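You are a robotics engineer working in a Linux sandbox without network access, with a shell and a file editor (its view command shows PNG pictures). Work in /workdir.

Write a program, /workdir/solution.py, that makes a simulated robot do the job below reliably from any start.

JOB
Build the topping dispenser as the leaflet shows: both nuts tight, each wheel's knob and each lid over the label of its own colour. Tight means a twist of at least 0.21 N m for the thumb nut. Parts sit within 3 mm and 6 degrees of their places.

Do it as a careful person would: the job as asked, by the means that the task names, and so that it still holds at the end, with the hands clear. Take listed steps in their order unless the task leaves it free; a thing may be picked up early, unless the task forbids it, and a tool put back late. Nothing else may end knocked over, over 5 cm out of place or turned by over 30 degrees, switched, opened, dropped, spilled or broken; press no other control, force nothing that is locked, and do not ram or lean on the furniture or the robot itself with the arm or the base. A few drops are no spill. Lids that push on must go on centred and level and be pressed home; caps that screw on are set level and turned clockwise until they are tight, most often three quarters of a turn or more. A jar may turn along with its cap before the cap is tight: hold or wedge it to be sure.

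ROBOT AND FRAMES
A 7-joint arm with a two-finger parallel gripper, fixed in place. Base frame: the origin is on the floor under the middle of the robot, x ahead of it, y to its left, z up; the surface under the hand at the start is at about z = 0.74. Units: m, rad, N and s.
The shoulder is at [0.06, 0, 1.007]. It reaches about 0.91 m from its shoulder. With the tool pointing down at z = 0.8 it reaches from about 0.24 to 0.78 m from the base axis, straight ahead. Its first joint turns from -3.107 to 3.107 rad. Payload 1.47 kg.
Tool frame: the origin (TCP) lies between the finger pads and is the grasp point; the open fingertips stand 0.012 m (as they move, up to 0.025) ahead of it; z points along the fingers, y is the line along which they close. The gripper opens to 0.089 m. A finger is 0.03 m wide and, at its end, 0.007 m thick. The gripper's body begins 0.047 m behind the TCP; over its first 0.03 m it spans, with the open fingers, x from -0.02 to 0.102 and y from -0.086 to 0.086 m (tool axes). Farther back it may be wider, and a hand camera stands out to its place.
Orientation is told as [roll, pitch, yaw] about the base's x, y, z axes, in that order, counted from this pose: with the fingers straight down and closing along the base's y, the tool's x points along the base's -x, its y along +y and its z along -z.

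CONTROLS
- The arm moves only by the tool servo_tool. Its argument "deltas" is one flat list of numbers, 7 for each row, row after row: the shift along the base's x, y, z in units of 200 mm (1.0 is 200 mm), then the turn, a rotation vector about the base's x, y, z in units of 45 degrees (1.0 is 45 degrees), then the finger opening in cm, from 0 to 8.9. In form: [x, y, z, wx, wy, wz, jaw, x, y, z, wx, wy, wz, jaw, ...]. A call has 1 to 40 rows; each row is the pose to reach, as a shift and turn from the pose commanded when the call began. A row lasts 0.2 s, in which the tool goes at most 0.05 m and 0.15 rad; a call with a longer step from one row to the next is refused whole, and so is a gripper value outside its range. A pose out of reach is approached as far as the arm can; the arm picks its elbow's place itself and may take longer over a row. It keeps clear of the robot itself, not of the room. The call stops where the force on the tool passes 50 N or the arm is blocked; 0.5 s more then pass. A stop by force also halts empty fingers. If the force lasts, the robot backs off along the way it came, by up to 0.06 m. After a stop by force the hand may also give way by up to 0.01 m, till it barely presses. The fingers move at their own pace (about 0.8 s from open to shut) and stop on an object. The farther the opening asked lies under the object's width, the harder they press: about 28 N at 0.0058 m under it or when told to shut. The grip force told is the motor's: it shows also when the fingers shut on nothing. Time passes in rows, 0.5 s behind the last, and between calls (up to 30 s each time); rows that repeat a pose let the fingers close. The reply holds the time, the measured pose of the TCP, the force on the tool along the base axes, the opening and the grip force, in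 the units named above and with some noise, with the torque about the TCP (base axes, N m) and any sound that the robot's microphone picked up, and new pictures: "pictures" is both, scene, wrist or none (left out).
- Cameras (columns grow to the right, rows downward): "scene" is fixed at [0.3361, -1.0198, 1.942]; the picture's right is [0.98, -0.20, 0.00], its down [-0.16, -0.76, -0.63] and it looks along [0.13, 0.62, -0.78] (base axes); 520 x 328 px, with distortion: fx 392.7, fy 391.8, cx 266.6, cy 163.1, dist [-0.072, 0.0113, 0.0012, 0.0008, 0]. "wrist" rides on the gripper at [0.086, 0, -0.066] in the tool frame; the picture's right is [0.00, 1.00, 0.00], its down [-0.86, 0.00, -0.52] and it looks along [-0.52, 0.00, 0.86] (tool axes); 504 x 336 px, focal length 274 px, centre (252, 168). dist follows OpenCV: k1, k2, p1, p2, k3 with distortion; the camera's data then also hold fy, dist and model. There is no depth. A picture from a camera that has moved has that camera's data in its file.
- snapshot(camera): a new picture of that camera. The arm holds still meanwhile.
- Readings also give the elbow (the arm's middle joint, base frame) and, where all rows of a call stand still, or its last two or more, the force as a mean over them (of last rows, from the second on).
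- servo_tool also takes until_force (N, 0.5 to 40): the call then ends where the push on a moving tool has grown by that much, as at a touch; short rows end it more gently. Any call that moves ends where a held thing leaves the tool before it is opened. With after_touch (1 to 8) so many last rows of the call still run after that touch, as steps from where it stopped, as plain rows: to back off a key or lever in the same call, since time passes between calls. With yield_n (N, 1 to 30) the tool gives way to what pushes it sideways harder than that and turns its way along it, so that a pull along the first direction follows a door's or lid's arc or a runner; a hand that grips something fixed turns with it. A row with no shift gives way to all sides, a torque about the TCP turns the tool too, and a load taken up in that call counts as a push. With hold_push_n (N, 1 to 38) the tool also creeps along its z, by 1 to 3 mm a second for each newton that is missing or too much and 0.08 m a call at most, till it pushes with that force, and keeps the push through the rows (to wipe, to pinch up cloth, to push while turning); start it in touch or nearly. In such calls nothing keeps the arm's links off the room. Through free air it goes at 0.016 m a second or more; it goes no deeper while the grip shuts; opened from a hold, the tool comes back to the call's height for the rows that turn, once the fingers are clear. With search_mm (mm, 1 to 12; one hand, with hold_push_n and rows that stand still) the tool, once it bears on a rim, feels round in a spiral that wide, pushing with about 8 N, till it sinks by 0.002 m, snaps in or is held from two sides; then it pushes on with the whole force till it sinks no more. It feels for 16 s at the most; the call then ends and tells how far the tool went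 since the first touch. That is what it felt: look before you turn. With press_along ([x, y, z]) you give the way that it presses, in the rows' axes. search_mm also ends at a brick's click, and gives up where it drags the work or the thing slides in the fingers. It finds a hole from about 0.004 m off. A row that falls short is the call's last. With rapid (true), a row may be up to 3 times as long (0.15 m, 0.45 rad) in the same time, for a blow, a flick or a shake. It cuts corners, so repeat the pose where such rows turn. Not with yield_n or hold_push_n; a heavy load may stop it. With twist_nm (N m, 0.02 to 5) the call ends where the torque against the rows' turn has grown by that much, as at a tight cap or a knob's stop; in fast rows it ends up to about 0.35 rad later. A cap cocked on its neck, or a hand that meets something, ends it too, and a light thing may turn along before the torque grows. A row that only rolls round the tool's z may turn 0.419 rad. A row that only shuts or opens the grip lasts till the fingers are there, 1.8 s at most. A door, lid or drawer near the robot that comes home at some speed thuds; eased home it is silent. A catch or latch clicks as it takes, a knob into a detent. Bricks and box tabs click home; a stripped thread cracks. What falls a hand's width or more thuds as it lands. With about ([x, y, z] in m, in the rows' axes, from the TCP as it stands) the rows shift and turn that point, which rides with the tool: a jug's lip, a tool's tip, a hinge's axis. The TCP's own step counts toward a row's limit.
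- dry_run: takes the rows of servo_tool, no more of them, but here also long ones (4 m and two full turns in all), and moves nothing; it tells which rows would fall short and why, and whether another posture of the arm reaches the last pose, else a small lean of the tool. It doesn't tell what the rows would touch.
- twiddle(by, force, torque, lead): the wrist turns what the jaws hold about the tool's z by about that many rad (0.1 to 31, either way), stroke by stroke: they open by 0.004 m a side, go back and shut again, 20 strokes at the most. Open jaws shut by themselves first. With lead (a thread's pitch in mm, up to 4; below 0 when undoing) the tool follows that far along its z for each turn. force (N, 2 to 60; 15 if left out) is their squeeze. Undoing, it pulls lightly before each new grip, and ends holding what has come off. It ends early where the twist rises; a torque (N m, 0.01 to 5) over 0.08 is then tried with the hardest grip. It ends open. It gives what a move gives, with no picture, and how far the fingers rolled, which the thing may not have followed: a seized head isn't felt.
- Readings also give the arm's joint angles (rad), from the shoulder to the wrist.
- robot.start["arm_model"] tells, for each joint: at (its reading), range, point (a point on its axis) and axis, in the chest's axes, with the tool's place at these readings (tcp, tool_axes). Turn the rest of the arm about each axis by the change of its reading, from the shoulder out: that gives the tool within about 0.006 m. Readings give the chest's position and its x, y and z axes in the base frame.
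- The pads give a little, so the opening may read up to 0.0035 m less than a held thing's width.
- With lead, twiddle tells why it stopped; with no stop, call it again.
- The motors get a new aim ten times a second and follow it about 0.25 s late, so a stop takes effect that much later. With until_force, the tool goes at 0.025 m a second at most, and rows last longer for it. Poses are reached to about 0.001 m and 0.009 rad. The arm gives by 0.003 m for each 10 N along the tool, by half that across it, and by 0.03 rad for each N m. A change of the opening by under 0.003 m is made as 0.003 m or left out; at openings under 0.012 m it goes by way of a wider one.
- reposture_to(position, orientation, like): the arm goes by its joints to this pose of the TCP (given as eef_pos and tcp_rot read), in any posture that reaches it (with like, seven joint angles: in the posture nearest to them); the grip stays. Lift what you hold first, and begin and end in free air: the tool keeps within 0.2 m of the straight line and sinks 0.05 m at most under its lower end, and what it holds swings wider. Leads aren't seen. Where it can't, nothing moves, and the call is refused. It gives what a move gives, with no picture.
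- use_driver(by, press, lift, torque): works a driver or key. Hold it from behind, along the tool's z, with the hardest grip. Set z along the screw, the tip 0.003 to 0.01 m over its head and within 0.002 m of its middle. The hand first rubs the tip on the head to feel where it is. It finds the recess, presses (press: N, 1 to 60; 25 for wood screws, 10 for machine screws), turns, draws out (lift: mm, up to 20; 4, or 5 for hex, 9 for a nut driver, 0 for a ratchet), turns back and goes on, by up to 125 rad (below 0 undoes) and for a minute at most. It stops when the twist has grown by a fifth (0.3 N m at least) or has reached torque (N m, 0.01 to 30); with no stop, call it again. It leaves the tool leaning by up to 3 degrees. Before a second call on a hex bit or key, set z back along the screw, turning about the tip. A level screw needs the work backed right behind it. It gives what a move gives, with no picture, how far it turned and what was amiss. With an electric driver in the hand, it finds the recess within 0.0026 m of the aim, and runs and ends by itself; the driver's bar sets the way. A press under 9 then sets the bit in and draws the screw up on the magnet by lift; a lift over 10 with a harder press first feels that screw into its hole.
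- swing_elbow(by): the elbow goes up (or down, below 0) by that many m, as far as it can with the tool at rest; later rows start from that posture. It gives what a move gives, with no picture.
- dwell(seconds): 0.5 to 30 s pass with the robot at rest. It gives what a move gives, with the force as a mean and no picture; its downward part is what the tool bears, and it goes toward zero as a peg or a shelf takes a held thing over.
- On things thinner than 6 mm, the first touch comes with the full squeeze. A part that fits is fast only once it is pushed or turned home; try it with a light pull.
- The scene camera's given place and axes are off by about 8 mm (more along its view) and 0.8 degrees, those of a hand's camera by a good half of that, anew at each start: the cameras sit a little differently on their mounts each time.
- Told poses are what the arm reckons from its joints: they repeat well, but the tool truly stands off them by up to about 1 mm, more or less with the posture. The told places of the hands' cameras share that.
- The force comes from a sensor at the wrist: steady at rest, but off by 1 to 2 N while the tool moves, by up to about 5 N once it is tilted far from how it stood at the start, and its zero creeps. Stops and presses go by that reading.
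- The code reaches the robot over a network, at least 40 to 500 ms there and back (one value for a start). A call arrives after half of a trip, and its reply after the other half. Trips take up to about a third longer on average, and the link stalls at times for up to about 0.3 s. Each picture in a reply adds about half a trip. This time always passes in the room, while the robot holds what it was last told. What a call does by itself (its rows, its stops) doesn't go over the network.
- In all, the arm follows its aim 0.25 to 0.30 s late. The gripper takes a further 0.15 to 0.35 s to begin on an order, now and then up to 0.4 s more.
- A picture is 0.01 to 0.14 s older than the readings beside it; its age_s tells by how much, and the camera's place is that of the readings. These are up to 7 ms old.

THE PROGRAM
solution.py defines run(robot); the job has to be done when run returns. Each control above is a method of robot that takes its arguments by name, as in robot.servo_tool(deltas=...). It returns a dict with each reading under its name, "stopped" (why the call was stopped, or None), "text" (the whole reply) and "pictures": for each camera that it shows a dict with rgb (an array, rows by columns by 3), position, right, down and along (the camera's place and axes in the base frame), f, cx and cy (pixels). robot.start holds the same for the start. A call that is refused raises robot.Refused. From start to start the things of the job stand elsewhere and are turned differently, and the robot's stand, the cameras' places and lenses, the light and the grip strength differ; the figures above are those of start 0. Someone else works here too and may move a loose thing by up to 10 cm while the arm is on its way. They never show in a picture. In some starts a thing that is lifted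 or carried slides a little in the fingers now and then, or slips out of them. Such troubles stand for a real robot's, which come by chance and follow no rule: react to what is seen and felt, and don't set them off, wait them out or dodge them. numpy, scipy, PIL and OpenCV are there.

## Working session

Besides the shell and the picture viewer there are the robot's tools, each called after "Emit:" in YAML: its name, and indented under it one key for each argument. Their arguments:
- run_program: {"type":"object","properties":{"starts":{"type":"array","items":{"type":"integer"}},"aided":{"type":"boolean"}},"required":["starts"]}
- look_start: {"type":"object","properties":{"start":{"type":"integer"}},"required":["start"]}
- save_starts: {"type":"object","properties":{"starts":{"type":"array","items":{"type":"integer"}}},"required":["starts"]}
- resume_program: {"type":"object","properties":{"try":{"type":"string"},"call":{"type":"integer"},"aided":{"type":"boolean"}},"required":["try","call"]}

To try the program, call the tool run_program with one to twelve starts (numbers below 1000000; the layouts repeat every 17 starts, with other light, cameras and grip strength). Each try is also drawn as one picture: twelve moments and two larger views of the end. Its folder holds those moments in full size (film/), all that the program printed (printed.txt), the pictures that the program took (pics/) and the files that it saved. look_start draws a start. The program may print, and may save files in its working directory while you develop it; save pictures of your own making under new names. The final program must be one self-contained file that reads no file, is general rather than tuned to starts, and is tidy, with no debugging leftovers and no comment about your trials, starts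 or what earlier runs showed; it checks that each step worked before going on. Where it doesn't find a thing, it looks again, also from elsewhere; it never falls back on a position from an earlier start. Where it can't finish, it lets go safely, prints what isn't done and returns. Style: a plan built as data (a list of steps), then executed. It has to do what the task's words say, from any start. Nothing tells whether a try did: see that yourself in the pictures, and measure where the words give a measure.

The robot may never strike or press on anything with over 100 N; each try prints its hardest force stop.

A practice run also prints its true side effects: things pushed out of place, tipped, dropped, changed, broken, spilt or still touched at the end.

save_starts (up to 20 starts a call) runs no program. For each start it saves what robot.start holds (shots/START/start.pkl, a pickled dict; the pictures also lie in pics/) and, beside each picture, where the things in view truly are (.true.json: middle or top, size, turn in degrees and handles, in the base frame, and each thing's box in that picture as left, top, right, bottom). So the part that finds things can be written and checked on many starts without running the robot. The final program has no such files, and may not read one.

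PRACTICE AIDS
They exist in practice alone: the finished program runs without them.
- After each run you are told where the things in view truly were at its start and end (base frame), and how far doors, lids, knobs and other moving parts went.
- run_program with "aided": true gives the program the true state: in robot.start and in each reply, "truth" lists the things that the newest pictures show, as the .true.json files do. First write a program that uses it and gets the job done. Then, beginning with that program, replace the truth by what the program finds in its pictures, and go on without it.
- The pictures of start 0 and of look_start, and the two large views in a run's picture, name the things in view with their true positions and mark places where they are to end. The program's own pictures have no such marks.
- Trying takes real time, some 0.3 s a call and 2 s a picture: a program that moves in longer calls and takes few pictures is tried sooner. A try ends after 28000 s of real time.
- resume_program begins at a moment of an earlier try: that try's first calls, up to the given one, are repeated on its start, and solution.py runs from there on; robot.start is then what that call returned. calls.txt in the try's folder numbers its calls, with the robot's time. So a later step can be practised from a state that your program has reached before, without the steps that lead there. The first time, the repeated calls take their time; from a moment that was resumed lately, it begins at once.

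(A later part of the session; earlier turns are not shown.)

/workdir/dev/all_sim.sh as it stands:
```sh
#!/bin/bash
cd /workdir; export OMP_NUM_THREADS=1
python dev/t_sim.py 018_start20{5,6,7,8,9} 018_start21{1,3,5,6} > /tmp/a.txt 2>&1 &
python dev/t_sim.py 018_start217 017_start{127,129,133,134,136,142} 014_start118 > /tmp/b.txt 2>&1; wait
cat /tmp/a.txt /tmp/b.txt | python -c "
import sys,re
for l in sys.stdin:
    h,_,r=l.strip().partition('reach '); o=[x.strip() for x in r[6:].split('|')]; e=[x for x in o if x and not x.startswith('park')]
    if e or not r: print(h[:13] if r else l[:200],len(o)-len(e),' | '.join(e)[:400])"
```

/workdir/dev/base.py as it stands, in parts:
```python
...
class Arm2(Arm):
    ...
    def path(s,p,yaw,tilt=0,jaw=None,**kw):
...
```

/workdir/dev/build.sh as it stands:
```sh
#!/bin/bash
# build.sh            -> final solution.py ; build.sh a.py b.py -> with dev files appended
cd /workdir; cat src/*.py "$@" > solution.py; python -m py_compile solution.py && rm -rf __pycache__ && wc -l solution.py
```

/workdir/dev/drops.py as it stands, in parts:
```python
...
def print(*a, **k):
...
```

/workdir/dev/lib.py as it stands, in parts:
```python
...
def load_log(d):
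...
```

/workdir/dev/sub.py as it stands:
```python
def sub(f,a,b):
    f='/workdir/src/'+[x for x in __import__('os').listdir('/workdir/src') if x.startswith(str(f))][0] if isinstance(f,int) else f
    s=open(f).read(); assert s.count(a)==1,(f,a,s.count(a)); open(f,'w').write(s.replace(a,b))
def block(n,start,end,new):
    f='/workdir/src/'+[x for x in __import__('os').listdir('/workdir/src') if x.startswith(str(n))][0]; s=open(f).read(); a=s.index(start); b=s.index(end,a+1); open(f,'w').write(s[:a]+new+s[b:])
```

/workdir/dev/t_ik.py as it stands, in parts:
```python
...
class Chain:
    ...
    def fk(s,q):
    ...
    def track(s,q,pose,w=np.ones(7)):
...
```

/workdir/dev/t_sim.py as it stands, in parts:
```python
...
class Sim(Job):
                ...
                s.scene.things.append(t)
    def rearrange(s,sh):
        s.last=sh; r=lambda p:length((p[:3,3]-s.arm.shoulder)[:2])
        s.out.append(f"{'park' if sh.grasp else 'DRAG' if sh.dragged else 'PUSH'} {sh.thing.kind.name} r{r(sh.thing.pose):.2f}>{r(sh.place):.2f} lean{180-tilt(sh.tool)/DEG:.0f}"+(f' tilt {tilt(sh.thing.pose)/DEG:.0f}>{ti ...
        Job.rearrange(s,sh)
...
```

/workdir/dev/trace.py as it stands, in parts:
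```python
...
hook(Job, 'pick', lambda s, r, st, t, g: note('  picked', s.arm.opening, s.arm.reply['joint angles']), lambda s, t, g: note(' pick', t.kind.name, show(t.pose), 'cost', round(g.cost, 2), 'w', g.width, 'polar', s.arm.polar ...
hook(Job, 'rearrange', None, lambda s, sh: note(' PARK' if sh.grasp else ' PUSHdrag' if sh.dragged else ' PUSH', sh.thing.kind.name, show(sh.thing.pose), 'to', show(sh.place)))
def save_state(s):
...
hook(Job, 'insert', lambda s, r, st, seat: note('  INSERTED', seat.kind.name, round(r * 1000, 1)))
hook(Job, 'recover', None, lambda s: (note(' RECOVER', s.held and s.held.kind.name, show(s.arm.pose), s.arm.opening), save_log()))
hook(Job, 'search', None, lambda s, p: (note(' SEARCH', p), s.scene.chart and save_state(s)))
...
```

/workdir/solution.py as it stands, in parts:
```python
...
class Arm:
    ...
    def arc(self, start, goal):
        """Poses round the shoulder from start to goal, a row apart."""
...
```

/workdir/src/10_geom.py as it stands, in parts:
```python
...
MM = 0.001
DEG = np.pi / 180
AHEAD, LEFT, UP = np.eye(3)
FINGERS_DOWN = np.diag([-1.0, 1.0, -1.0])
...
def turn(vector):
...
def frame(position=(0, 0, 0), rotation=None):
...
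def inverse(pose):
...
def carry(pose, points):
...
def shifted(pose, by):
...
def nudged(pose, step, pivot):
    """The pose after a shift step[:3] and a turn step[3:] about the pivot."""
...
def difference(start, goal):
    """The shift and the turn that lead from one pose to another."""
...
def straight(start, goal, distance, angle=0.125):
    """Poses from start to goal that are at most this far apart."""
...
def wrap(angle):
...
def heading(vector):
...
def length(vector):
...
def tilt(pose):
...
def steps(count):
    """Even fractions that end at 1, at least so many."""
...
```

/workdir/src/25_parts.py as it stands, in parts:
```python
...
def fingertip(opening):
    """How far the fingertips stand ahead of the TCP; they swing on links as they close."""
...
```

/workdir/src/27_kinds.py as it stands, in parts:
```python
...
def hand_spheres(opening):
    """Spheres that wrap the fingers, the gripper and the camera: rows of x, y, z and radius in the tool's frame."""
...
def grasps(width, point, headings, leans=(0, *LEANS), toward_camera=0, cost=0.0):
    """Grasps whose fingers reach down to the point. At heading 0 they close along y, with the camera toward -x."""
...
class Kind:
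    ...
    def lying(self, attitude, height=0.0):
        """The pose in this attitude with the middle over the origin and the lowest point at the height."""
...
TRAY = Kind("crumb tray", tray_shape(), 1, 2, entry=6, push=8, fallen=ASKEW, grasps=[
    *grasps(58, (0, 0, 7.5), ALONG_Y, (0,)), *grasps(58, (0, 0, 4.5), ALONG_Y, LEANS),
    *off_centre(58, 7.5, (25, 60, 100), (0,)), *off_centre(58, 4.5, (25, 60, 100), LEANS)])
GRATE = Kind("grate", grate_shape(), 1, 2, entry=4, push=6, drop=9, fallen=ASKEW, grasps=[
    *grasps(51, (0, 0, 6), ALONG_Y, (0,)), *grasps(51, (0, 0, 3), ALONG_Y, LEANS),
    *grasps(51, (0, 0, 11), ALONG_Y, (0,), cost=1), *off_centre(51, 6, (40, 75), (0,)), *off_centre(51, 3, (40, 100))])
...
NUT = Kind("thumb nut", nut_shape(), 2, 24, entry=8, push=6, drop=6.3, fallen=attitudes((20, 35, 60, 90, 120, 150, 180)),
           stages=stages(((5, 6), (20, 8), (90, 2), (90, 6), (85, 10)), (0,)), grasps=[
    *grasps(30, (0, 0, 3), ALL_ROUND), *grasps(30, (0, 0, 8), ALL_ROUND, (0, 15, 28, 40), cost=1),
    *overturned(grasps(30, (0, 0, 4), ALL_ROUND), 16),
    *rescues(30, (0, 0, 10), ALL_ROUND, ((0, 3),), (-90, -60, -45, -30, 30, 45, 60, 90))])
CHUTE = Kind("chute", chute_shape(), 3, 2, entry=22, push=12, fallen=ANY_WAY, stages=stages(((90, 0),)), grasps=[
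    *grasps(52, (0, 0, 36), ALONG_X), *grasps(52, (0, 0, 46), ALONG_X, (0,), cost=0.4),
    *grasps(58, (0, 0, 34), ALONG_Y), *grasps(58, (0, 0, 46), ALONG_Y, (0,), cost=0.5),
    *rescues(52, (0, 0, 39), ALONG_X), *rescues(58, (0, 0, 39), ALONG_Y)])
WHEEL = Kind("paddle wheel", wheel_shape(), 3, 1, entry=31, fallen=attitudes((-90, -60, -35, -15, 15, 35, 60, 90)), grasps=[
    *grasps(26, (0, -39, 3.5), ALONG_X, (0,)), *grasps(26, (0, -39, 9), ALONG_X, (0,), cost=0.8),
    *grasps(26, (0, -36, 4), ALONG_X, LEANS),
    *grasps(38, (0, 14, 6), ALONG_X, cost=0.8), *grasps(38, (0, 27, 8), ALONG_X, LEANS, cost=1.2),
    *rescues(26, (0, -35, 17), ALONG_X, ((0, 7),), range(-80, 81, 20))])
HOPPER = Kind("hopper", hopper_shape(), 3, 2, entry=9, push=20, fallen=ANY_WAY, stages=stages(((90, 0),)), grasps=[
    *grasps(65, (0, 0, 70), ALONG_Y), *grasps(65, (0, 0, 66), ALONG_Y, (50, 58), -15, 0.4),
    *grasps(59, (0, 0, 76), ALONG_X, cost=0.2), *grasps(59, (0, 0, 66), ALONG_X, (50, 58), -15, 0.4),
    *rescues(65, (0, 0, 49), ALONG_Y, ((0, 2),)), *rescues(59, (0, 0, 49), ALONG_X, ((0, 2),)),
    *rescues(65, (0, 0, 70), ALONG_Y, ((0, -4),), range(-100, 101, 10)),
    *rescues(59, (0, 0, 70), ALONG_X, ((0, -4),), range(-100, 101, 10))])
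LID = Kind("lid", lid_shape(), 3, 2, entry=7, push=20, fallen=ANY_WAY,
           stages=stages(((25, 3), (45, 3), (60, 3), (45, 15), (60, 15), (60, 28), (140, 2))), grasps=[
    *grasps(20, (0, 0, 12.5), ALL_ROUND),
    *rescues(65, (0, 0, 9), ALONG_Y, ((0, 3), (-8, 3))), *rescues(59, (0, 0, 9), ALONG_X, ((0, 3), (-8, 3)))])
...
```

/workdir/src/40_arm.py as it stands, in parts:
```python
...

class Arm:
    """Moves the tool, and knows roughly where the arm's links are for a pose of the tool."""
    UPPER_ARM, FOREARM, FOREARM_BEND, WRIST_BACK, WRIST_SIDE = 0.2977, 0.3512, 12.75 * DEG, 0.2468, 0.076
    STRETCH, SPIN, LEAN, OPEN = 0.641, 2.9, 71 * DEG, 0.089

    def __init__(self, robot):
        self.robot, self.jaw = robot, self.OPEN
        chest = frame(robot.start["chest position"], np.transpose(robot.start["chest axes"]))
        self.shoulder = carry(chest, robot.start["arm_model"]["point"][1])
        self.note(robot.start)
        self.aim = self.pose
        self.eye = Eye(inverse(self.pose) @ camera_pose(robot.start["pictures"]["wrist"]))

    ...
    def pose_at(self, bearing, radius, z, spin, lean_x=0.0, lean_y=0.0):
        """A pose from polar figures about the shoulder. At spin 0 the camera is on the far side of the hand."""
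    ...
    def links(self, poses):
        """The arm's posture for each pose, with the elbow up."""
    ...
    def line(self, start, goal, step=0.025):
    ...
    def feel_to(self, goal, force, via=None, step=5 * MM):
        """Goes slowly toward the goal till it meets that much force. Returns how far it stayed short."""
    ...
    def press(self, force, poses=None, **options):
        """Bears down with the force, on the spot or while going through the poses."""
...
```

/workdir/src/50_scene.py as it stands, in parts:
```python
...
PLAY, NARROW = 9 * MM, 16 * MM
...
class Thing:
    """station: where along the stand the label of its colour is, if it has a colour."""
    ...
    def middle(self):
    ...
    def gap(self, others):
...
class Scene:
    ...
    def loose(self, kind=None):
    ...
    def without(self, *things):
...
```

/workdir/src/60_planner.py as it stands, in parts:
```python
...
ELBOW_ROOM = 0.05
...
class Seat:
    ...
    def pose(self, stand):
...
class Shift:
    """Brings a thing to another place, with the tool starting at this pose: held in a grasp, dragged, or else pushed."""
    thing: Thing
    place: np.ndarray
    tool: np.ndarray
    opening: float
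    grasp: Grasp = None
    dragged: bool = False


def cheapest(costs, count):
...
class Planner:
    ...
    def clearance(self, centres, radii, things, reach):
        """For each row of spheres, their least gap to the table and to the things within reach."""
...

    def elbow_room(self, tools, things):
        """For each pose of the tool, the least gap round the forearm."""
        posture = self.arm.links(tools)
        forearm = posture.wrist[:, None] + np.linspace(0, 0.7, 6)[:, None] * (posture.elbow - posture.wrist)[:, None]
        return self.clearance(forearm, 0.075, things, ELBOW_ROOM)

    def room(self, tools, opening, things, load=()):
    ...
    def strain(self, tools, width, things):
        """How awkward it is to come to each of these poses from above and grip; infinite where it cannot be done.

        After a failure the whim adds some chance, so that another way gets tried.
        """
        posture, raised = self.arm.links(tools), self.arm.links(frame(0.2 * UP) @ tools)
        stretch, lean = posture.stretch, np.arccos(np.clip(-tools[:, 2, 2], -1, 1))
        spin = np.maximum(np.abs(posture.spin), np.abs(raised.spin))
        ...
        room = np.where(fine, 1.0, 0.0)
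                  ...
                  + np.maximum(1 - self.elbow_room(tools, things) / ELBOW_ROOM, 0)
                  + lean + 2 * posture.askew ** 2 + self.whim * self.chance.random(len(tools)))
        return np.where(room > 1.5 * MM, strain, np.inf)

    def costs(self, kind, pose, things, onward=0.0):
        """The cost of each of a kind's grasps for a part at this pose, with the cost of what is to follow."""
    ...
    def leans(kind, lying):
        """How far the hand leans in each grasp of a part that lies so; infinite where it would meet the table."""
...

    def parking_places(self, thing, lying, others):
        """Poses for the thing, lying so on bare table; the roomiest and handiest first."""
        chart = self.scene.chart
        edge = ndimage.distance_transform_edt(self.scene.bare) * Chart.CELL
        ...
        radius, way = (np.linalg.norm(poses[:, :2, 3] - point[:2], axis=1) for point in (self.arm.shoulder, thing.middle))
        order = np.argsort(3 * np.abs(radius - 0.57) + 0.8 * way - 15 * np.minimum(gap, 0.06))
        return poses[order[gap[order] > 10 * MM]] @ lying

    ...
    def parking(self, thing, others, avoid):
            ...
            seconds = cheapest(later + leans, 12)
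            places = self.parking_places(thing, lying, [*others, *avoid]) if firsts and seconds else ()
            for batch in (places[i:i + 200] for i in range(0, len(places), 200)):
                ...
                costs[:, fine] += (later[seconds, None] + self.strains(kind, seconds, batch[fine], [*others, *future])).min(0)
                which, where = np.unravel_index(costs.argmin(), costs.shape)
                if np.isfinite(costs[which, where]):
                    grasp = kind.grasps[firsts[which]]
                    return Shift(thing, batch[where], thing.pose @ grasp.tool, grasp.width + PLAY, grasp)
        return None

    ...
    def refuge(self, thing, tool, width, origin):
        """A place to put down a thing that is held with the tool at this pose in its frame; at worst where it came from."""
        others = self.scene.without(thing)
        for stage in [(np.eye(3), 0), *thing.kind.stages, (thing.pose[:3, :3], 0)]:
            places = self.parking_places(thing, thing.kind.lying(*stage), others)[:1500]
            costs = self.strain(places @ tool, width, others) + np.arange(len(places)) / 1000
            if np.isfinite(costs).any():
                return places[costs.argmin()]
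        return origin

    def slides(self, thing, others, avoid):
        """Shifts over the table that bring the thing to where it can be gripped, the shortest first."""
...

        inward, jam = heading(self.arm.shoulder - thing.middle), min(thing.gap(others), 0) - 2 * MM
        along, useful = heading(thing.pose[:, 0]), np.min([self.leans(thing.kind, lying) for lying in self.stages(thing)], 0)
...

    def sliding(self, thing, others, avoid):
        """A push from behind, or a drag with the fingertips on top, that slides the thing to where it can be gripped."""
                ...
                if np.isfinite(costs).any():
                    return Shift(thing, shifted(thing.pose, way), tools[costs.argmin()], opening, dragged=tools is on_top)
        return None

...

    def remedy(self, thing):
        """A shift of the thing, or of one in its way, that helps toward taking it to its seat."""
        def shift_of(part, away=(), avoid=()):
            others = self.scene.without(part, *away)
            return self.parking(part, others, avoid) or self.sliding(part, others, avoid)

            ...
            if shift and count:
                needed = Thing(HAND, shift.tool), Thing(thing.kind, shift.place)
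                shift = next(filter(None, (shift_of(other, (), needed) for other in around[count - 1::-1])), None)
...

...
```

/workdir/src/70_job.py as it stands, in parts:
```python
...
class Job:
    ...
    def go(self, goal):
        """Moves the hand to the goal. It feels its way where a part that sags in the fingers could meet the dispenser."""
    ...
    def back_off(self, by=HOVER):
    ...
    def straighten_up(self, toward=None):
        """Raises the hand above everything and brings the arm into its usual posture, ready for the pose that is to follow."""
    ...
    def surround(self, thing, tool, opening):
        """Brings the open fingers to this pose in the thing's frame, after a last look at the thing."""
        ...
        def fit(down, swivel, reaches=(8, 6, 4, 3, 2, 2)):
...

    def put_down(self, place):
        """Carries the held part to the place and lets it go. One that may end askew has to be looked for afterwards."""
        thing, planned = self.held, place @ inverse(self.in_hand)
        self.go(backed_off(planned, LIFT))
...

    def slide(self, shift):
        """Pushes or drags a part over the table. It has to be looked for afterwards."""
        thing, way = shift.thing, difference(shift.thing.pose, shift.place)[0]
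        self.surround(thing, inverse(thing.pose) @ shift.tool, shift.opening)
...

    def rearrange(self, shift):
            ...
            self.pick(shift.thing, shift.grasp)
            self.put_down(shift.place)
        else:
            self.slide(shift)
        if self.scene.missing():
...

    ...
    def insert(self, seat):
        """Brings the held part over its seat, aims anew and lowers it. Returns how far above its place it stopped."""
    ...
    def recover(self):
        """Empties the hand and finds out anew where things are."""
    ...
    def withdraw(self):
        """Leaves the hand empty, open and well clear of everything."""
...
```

```bash
cd /workdir && export OMP_NUM_THREADS=1; python - <<'E'
import sys; sys.path.insert(0,'dev')
from sub import *
sub(60,'''    def parking_places(self, thing, lying, others):
        """Poses for the thing, lying so on bare table; the roomiest and handiest first."""
''','''    def parking_places(self, thing, lying, others, lean):
        """Poses for the thing, lying so on bare table; first the roomiest, and the handiest for a hand that leans so far."""
''')
sub(60,"        order = np.argsort(3 * np.abs(radius - 0.57) + 0.8","        handy = np.interp(lean, (20 * DEG, 50 * DEG), (0.57, 0.68))\n        order = np.argsort(3 * np.abs(radius - handy) + 0.8")
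sub(60,"self.parking_places(thing, lying, [*others, *avoid]) if firsts and seconds else ()","self.parking_places(thing, lying, [*others, *avoid], leans[firsts[0]]) if firsts and seconds else ()")
sub(60,"""            places = self.parking_places(thing, thing.kind.lying(*stage), others)[:1500]
""","""            lying = thing.kind.lying(*stage)
            places = self.parking_places(thing, lying, others, np.pi - tilt(lying @ tool))[:1500]
""")
sub(60,"2 * posture.askew ** 2","3 * posture.askew ** 2")
E
dev/all_sim.sh; grep -o "park[^|]*lean[45][^|]*" /tmp/a.txt /tmp/b.txt -h | tr '\n' ','
cat > /tmp/r.py <<'E'
RESUME=('018_start205',47,0)
def trial(job):
    sc,pl=job.scene,job.planner
    for kind in (GRATE,WHEEL,CHUTE,HOPPER,LID,NUT,TRAY):
        t=max(sc.loose(kind),key=lambda t:length((t.middle-job.arm.shoulder)[:2])); others=sc.without(t)
        pl.pushers=lambda *a:np.zeros((0,4,4))
        sh=pl.sliding(t,others,[Thing(NUT,frame())])
        if not sh: print(kind.name,'none'); continue
        p0=t.middle; y0=heading(t.pose[:,1]); want=(sh.place-t.pose)[:2,3]
        try: job.rearrange(sh)
        except Trouble as e: print(e); job.recover()
        n=[x for x in sc.loose(kind) if x not in others]
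        print(kind.name,'lean',round(180-tilt(sh.tool)/DEG),'want',want.round(3),'got',[((x.middle-p0).round(3),round(tilt(x.pose)/DEG),round(wrap(heading(x.pose[:,1])-y0)/DEG)) for x in n])
    job.withdraw()
E
dev/build.sh dev/wrap.py dev/trace.py dev/resume.py /tmp/r.py
```

```text
018_start205  3 DRAG grate r0.80>0.70 lean20
018_start211  4 FORE 90 10/10 lean28 side4 dev76>83 lid
018_start215  4 FORE 43 7/8 lean40 side19 dev35>176 lid | FORE 49 9/10 lean40 side18 dev174>166 lid | FORE 72 1/7 lean40 side19 dev182>182 None
017_start129  5 DRAG chute r0.82>0.77 lean30
017_start133  4 FORE 55 5/22 lean47 side0 dev22>86 hopper
017_start142  2 FORE 99 10/10 lean15 side0 dev74>78 lid
park lid r0.84>0.66 lean40,park paddle wheel r0.83>0.69 lean58 early ,park lid r0.84>0.68 lean50,park hopper r0.86>0.65 lean50 ,park lid r0.86>0.66 lean40 ,park hopper r0.81>0.69 lean40,park hopper r0.87>0.69 lean50 ,park hopper r0.86>0.69 lean40 early ,2219 solution.py
```

Emit:
resume_program:
  try: "018_start205"
  call: 47

```text
start 205: the program ran to its end; ended at 123 s after 8 calls; force stops 0; side effects: none; picture: runs/021_start205/film.png
truly, at the start (base frame, m): dispenser stand middle [0.502, -0.023, 0.801], turned -86.0 degrees; crumb tray middle [0.488, -0.381, 0.748], turned -83.0 degrees; tray grate middle [0.751, -0.398, 0.749], turned 76.0 degrees; bridge plate middle [0.384, -0.046, 0.756], turned -85.0 degrees; chute middle [0.737, 0.346, 0.77], turned -58.0 degrees; purple paddle wheel middle [0.383, -0.387, 0.757], turned -92.0 degrees; hopper middle [0.645, 0.211, 0.789], turned 138.0 degrees; purple hopper lid middle [0.65, 0.046, 0.752], turned -121.0 degrees; chute middle [0.485, 0.396, 0.77], turned -169.0 degrees; orange paddle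 wheel middle [0.391, -0.496, 0.757], turned 45.0 degrees; hopper middle [0.558, 0.296, 0.789], turned -81.0 degrees; orange hopper lid middle [0.343, 0.386, 0.752], turned -146.0 degrees; chute middle [0.363, 0.18, 0.77], turned -107.0 degrees; green paddle wheel middle [0.367, -0.277, 0.757], turned 161.0 degrees; hopper middle [0.53, 0.208, 0.789], turned 162.0 degrees; green hopper lid middle [0.34, 0.298, 0.752], turned -85.0 degrees
truly, at the end (base frame, m): dispenser stand middle [0.502, -0.023, 0.801], turned -86.0 degrees; crumb tray middle [0.488, -0.381, 0.748], turned -83.0 degrees; tray grate middle [0.664, -0.354, 0.749], turned 58.0 degrees; bridge plate middle [0.384, -0.046, 0.756], turned -85.0 degrees; chute middle [0.737, 0.346, 0.77], turned -58.0 degrees; hopper middle [0.645, 0.211, 0.789], turned 138.0 degrees; purple hopper lid middle [0.65, 0.046, 0.752], turned -121.0 degrees; chute middle [0.485, 0.396, 0.77], turned -169.0 degrees; orange paddle wheel middle [0.391, -0.496, 0.757], turned 45.0 degrees; hopper middle [0.558, 0.296, 0.789], turned -81.0 degrees; orange hopper lid middle [0.343, 0.386, 0.752], turned -146.0 degrees; chute middle [0.363, 0.18, 0.77], turned -107.0 degrees; green paddle wheel middle [0.367, -0.277, 0.757], turned 161.0 degrees; hopper middle [0.53, 0.208, 0.789], turned 162.0 degrees; green hopper lid middle [0.34, 0.298, 0.752], turned -85.0 degrees; thumb nut middle [0.575, -0.421, 0.748], turned -167.0 degrees
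nd
    return [self.overlook(bearing + way * back / radius, way, radius + out)
            ~~~~~~~~~~~~~^^^^^^^^^^^^^^^^^^^^^^^^^^^^^^^^^^^^^^^^^^^^^^^^^^
  File "solution.py", line 1669, in overlook
    self.go(pose @ frame(rotation=turn(12 * DEG * LEFT)))
    ~~~~~~~^^^^^^^^^^^^^^^^^^^^^^^^^^^^^^^^^^^^^^^^^^^^^^
  File "solution.py", line 1644, in go
    self.straighten_up(goal)
    ~~~~~~~~~~~~~~~~~~^^^^^^
  File "solution.py", line 2132, in g
    st = before(self, *a, **k) if before else None
         ~~~~~~^^^^^^^^^^^^^^^
TypeError: <lambda>() takes 1 positional argument but 2 were given
```

```bash
cd /workdir && export OMP_NUM_THREADS=1; grep -n "straighten_up" dev/trace.py | cut -c1-100; sed -i "/'straighten_up'/s/lambda s:/lambda s, *a:/" dev/trace.py; python - <<'E'
import sys; sys.path.insert(0,'/workdir/dev')
from t_sim import *
j=Sim('018_start215'); a=j.arm; C=Chain(load_log('018_start215')[0]['reply'])
def run(lean,az0,az1,r0,r1,db):
    P=lambda b,r,az:a.pose_at(b,r,.83,-az,lean*np.sin(az),-lean*np.cos(az))
    A,B=P(0,r0,az0),P(db,r1,az1); q=np.array([0,-.2,0,1.9,0,1.44,-az0]); a.reply={'joint angles':q}
    for p in straight(C.fk(q)[0],A,.03): q=C.track(q,p)
    D=[]
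    for p in a.arc(A,B): q=C.track(q,p); D.append(length(a.links(p[None]).elbow[0]-C.fk(q)[2][3]))
    return f'{max(D)*1000:4.0f}'+('*' if a.links(B[None]).bend[0]<.15 else ' ')
for lean,r0 in ((28,.8),(40,.83),(50,.86)):
  for r1 in (.58,.68,.72):
    print(lean,r1,' | '.join(''.join(run(lean*DEG,az0*DEG,az1*DEG,r0,r1,.2) for az1 in (-60,-30,0,30,60)) for az0 in (0,30,60)))
E
```

```text
61:hook(Job, 'straighten_up', None, lambda s: note('  straighten', s.arm.reply['joint angles']))
28 0.58   82   67    3*  78   99  |  120   98   21*  39   51  |  564  522  551* 346  570 
28 0.68   71   55    5   67   83  |  100   87   26   29   45  |  524  591  580  342  436 
28 0.72   57   48    5   59   67  |   80   78   26   23   36  |  592  591  402  484  473 
40 0.58  166  147  107* 149  178  |  210  168  112* 101   76  |  588  544  446* 522  497 
40 0.68  125  121  126  127  136  |  161  155  132   68   64  |  522  550  445  508  578 
40 0.72  101  106   79  113  110  |  131  142   82   55   53  |  526  570  509  547  535 
50 0.58  244  187* 393* 187* 251  |  283  105* 140* 230*  90  |  520  562* 574* 569* 567 
50 0.68  182  174   82* 175  189  |  216  201  114* 120   75  |  591  510  582* 593  496 
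50 0.72  148  160   88* 163  155  |  177  191   98*  93   63  |  513  581  585* 524  393 
```

```bash
cd /workdir && export OMP_NUM_THREADS=1; python - <<'E'
import sys; sys.path.insert(0,'dev')
from sub import *
sub(40,'''class Arm:
''','''class Joints:
    """The arm's chain of joints. They follow the tool with as little turning as can be, so the elbow drifts about."""

    def __init__(self, start):
        model, chest = start["arm_model"], frame(start["chest position"], np.transpose(start["chest axes"]))
        self.at, self.tool = np.array(model["at"]), chest @ frame(model["tcp"], np.transpose(model["tool_axes"]))
        self.points, self.axes = carry(chest, model["point"]), model["axis"] @ chest[:3, :3].T

    def place(self, angles):
        """The tool's pose at these angles, with a point and the axis of each joint."""
        moved, points, axes = frame(), [], []
        for point, axis, angle in zip(self.points, self.axes, angles - self.at):
            points.append(carry(moved, point))
            axes.append(moved[:3, :3] @ axis)
            moved = moved @ nudged(frame(), np.r_[0, 0, 0, angle * axis], point)
        return moved @ self.tool, np.array(points), np.array(axes)

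    def forearms(self, angles, poses):
        """Where the wrist and the elbow will be as the tool goes through the poses."""
        ends = []
        for pose in poses:
            for _ in range(2):
                tool, points, axes = self.place(angles)
                rates = np.hstack([np.cross(axes, tool[:3, 3] - points), axes]).T
                angles = angles + np.linalg.pinv(rates) @ np.concatenate(difference(tool, pose))
            ends.append(points[[5, 3]])
        return np.swapaxes(ends, 0, 1)


class Arm:
''')
sub(40,'''        self.robot, self.jaw = robot, self.OPEN
        chest = frame(robot.start["chest position"], np.transpose(robot.start["chest axes"]))
        self.shoulder = carry(chest, robot.start["arm_model"]["point"][1])
''','''        self.robot, self.jaw, self.joints = robot, self.OPEN, Joints(robot.start)
        self.shoulder = self.joints.points[1]
''')
sub(60,'''    def elbow_room(self, tools, things):
        """For each pose of the tool, the least gap round the forearm."""
        posture = self.arm.links(tools)
        forearm = posture.wrist[:, None] + np.linspace(0, 0.7, 6)[:, None] * (posture.elbow - posture.wrist)[:, None]
        return self.clearance(forearm, 0.075, things, ELBOW_ROOM)
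''','''    def forearm_room(self, wrists, elbows, things):
        centres = wrists[:, None] + np.linspace(0, 0.7, 6)[:, None] * (elbows - wrists)[:, None]
        return self.clearance(centres, 0.075, things, ELBOW_ROOM)

    def elbow_room(self, tools, things):
        """For each pose of the tool, the least gap round the forearm, with the elbow up."""
        posture = self.arm.links(tools)
        return self.forearm_room(posture.wrist, posture.elbow, things)
''')
sub(60,'''    """Brings a thing to another place, with the tool starting at this pose: held in a grasp, dragged, or else pushed."""
    thing: Thing
    place: np.ndarray
''','''    """Brings a thing to one of the places, with the tool starting at this pose: held in a grasp, dragged, or else pushed."""
    thing: Thing
    places: list
''')
sub(60,"return Shift(thing, batch[where], thing.pose","return Shift(thing, batch[cheapest(costs[which], 60)], thing.pose")
sub(60,"""                which, where = np.unravel_index(costs.argmin(), costs.shape)
                if np.isfinite(costs[which, where]):
                    grasp = kind.grasps[firsts[which]]
""","""                if np.isfinite(costs).any():
                    which = costs.min(1).argmin()
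                    grasp = kind.grasps[firsts[which]]
""")
sub(60,'"""A place to put down a thing that','"""Places to put down a thing that')
sub(60,"""                return places[costs.argmin()]
        return origin
""",'''                return places[cheapest(costs, 60)]
        return [origin]

    def handiest(self, places, tool, things):
        """The first of the places for the held part at which the forearm stays clear, given how the elbow will drift."""
        def room(place):
            way = self.arm.arc(self.arm.aim, place @ tool)
            wrists, elbows = self.arm.joints.forearms(np.array(self.arm.reply["joint angles"]), way)
            return min(0.03, *self.forearm_room(wrists[-4:], elbows[-4:], things))

        return next((place for place in places if room(place) >= 0.03), max(places, key=room))
''')
sub(60,"Shift(thing, shifted(thing.pose, way), tools","Shift(thing, [shifted(thing.pose, way)], tools")
sub(60,"Thing(thing.kind, shift.place)","Thing(thing.kind, shift.places[0])")
sub(70,'''    def put_down(self, place):
        """Carries the held part to the place and lets it go. One that may end askew has to be looked for afterwards."""
''','''    def put_down(self, places):
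        """Carries the held part to one of the places and lets it go. If it may end askew, it has to be looked for afterwards."""
        place = self.planner.handiest(places, inverse(self.in_hand), self.scene.without(self.held))
''')
sub(70,"difference(shift.thing.pose, shift.place)","difference(shift.thing.pose, shift.places[0])")
sub(70,"self.put_down(shift.place)","self.put_down(shift.places)")
sub(60,'''            return min(0.03, *self.forearm_room(wrists[-4:], elbows[-4:], things))

        return next((place for place in places if room(place) >= 0.03), max(places, key=room))
''','''            return self.forearm_room(wrists[-4:], elbows[-4:], things).min()

        for place in places:
            if room(place) > 0.03:
                return place
        return max(places, key=room)
''')
E
sed -i 's/sh\.place\b/sh.places[0]/g; s/last\.place\b/last.places[0]/' dev/*.py /tmp/r.py; dev/all_sim.sh; dev/build.sh dev/wrap.py dev/trace.py dev/resume.py /tmp/r.py
```

```text
018_start205  3 DRAG grate r0.80>0.70 lean20
017_start129  5 DRAG chute r0.82>0.77 lean30
2263 solution.py
```

Emit:
resume_program:
  try: "018_start205"
  call: 47

```text
start 205: the program ran to its end; ended at 886 s after 246 calls; force stops 0; side effects: none; picture: runs/022_start205/film.png
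truly, at the start (base frame, m): dispenser stand middle [0.502, -0.023, 0.801], turned -86.0 degrees; crumb tray middle [0.488, -0.381, 0.748], turned -83.0 degrees; tray grate middle [0.751, -0.398, 0.749], turned 76.0 degrees; bridge plate middle [0.384, -0.046, 0.756], turned -85.0 degrees; chute middle [0.737, 0.346, 0.77], turned -58.0 degrees; purple paddle wheel middle [0.383, -0.387, 0.757], turned -92.0 degrees; hopper middle [0.645, 0.211, 0.789], turned 138.0 degrees; purple hopper lid middle [0.65, 0.046, 0.752], turned -121.0 degrees; chute middle [0.485, 0.396, 0.77], turned -169.0 degrees; orange paddle wheel middle [0.391, -0.496, 0.757], turned 45.0 degrees; hopper middle [0.558, 0.296, 0.789], turned -81.0 degrees; orange hopper lid middle [0.343, 0.386, 0.752], turned -146.0 degrees; chute middle [0.363, 0.18, 0.77], turned -107.0 degrees; green paddle wheel middle [0.367, -0.277, 0.757], turned 161.0 degrees; hopper middle [0.53, 0.208, 0.789], turned 162.0 degrees; green hopper lid middle [0.34, 0.298, 0.752], turned -85.0 degrees
truly, at the end (base frame, m): dispenser stand middle [0.502, -0.023, 0.801], turned -86.0 degrees; crumb tray middle [0.435, -0.339, 0.748], turned -82.0 degrees; tray grate middle [0.656, -0.349, 0.749], turned 71.0 degrees; bridge plate middle [0.384, -0.046, 0.756], turned -85.0 degrees; chute middle [0.695, 0.318, 0.77], turned -61.0 degrees; purple paddle wheel middle [0.368, -0.385, 0.757], turned -85.0 degrees; hopper middle [0.596, 0.177, 0.789], turned 111.0 degrees; purple hopper lid middle [0.6, 0.079, 0.752], turned -121.0 degrees; chute middle [0.485, 0.396, 0.77], turned -169.0 degrees; orange paddle wheel middle [0.356, -0.435, 0.757], turned 44.0 degrees; hopper middle [0.558, 0.296, 0.789], turned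 -81.0 degrees; orange hopper lid middle [0.343, 0.386, 0.752], turned -146.0 degrees; chute middle [0.363, 0.18, 0.77], turned -107.0 degrees; green paddle wheel middle [0.367, -0.277, 0.757], turned 161.0 degrees; hopper middle [0.529, 0.208, 0.789], turned 161.0 degrees; green hopper lid middle [0.34, 0.298, 0.752], turned -85.0 degrees
grate lean 20 want [-0.088  0.048] got [(array([-0.096,  0.048,  0.   ]), 0, 175)]
paddle wheel lean 0 want [-0.03   0.052] got [(array([-0.035,  0.06 ,  0.   ]), 0, 0)]
chute lean 20 want [-0.051 -0.032] got [(array([-0.042, -0.028, -0.   ]), 0, -4)]
hopper lean 0 want [-0.051 -0.032] got [(array([-0.049, -0.034,  0.   ]), 0, 153)]
lid lean 0 want [-0.052  0.031] got [(array([-0.051,  0.032, -0.   ]), 0, 0)]
thumb nut lean 0 want [-0.042  0.042] got [(array([-0.048,  0.046, -0.   ]), 0, -103)]
crumb tray lean 0 want [-0.048  0.037] got [(array([-0.054,  0.042,  0.   ]), 0, -180)]
```

```bash
cd /workdir && export OMP_NUM_THREADS=1; python - <<'E'
import sys; sys.path.insert(0,'dev')
from sub import *
block(60,"    def sliding(","    def remedy(",'''    def dragging(self, thing, others, avoid):
        """A drag with the fingertips on top of the thing that brings it to where it can be gripped."""
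        tools, offsets = self.on_top_of(thing)
        costs = self.strain(tools, NARROW - PLAY, [thing, *others]) + 100 * offsets + 20 * tools[:, 2, 3]
        chosen = cheapest(costs, 120)
        for way in self.slides(thing, others, avoid) if chosen else ():
            total = costs[chosen] + sum(self.strain(frame(part * way) @ tools[chosen], NARROW - PLAY, others) / 4
                                        for part in steps(4))
            if np.isfinite(total).any():
                return Shift(thing, [shifted(thing.pose, way)], tools[chosen][total.argmin()])
        return None

    def on_top_of(self, thing):
        """Poses with the fingertips just above the thing, and how far they are from its middle."""
        inward, around = heading(self.arm.shoulder - thing.middle), thing.points - thing.middle
        ways = [turn((inward + angle * DEG) * UP)[:, 0] for angle in range(0, 360, 90)]
        spots = np.array([spot + height * UP for spot in (np.zeros(3), *(0.6 * (around @ way).max() * way for way in ways))
                          for height in np.arange(0, 0.08, 0.004)])
        tools, fingers = [], hand_spheres(NARROW)[hand_spheres(NARROW)[:, 2] > 0]
        for lean, aside in itertools.product((0, 20, 30, 40, 50, 60, -20), range(-90, 91, 15)):
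            rotation = turn((inward + aside * DEG) * UP) @ turn(lean * DEG * LEFT) @ FINGERS_DOWN
            tips = np.r_[fingertip(NARROW) * rotation[:2, 2], (fingers[:, :3] @ rotation[2] - fingers[:, 3]).min()]
            tools += [frame(thing.middle + spot - tips, rotation) for spot in spots]
        tools, offsets = np.array(tools), np.resize(np.linalg.norm(spots[:, :2], axis=1), len(tools))
        close = self.room(frame(-0.016 * UP) @ tools, NARROW, [thing]) < -MM
        return tools[close], offsets[close]

''')
sub(60,"or self.sliding(part","or self.dragging(part")
sub(60,"    opening: float\n    grasp: Grasp = None\n    dragged: bool = False\n","    grasp: Grasp = None\n")
sub(60,"held in a grasp, dragged, or else pushed.","held in the grasp, or else dragged.")
sub(60,"thing.pose @ grasp.tool, grasp.width + PLAY, grasp)","thing.pose @ grasp.tool, grasp)")
sub(60,"min(thing.gap(others), 0) - 2 * MM","min(thing.gap(others), 6 * MM) - 2 * MM")
block(70,"    def slide(","    def rearrange(",'''    def drag(self, shift):
        """Draws a part over the table under the fingertips. It has to be looked for afterwards."""
        thing, way = shift.thing, difference(shift.thing.pose, shift.places[0])[0]
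        self.surround(thing, inverse(thing.pose) @ shift.tool, NARROW)
        self.scene.things.remove(thing)
        self.focus = thing.middle + way
        self.arm.feel_to(shifted(self.arm.aim, -0.03 * UP), 2.5, step=2 * MM)
        self.arm.press(5, self.arm.line(self.arm.aim, shifted(self.arm.aim, way), 5 * MM))
        self.back_off()

''')
sub(70,"self.slide(shift)","self.drag(shift)")
sub('/workdir/dev/trace.py',"' PUSHdrag' if sh.dragged else ' PUSH'","' PUSH'")
sub('/workdir/dev/t_sim.py',"'DRAG' if sh.dragged else 'PUSH'","'DRAG'")
E
timeout 570 python dev/t_fall.py 0 130 > /tmp/a.txt 2>&1 & (for i in 2 17 21 23 24 39 41 49 50 51 55 61 65 68; do timeout 100 python dev/t_rand.py $i $((i+1)); done) > /tmp/b.txt 2>&1; wait; wc -l /tmp/a.txt; grep -v " ok " /tmp/a.txt | cut -c1-100; grep -o "FORE[^|]*\|SPIN[^|]*\|CLOSE[^|]*" /tmp/a.txt | cut -c1-120; cut -c1-170 /tmp/b.txt
```

```text
99 /tmp/a.txt
FORE 100 14/14 lean40 side-40 dev73>85 None
SPIN [1.8 2.2 2.6 2.9 3.  3.1] ['rearrange', 'rearrange', 'put_down', 'go'] 
SPIN [3.1 3.1 3.1] ['rearrange', 'rearrange'] 
SPIN [3.1] None ['rearrange', 'rearrange', 'put_down'] 
SPIN [3.1] None ['rearrange', 'rearrange', 'put_down', 'back_off'] 
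FORE 91 10/10 lean45 side-19 dev92>97 lid
FORE 92 30/30 lean50 side14 dev38>119 None 
FORE 86 14/14 lean0 side0 dev92>97 None
FORE 63 21/21 lean50 side18 dev30>78 None 
2 cpu 41 5 
17 cpu 35 3 DRAG paddle wheel r0.77>0.71 lean20 early
21 cpu 39 4 DRAG paddle wheel r0.83>0.77 lean30 early | DRAG thumb nut r0.76>0.78 lean20
23 cpu 33 1 DRAG paddle wheel r0.72>0.66 lean20 early
24 cpu 35 3 DRAG paddle wheel r0.83>0.73 lean30 early
39 cpu 44 6 DRAG paddle wheel r0.83>0.77 lean30 early | DRAG thumb nut r0.62>0.64 lean0
41 cpu 40 3 DRAG paddle wheel r0.82>0.67 lean30 early
49 cpu 32 2 DRAG paddle wheel r0.55>0.50 lean0
50 cpu 37 4 DRAG paddle wheel r0.75>0.70 lean20 early
51 cpu 34 1 DRAG paddle wheel r0.74>0.68 lean20 early | DRAG paddle wheel r0.40>0.34 lean0
55 cpu 41 4 DRAG crumb tray r0.72>0.69 lean20 | DRAG paddle wheel r0.83>0.77 lean30 early | DRAG thumb nut r0.63>0.58 lean20
61 cpu 38 4 DRAG paddle wheel r0.80>0.70 lean30 early | DRAG paddle wheel r0.65>0.60 lean0
65 cpu 37 6 DRAG paddle wheel r0.85>0.66 lean40 early | FORE 72 17/40 lean40 side11 dev31>82 None | SPIN [-2.3 -2.7 -3.1] paddle wheel ['insert', 'go']
68 cpu 35 3 DRAG paddle wheel r0.75>0.72 lean20 early
```

```bash
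cd /workdir && dev/build.sh dev/wrap.py dev/trace.py
```

```text
2207 solution.py
```

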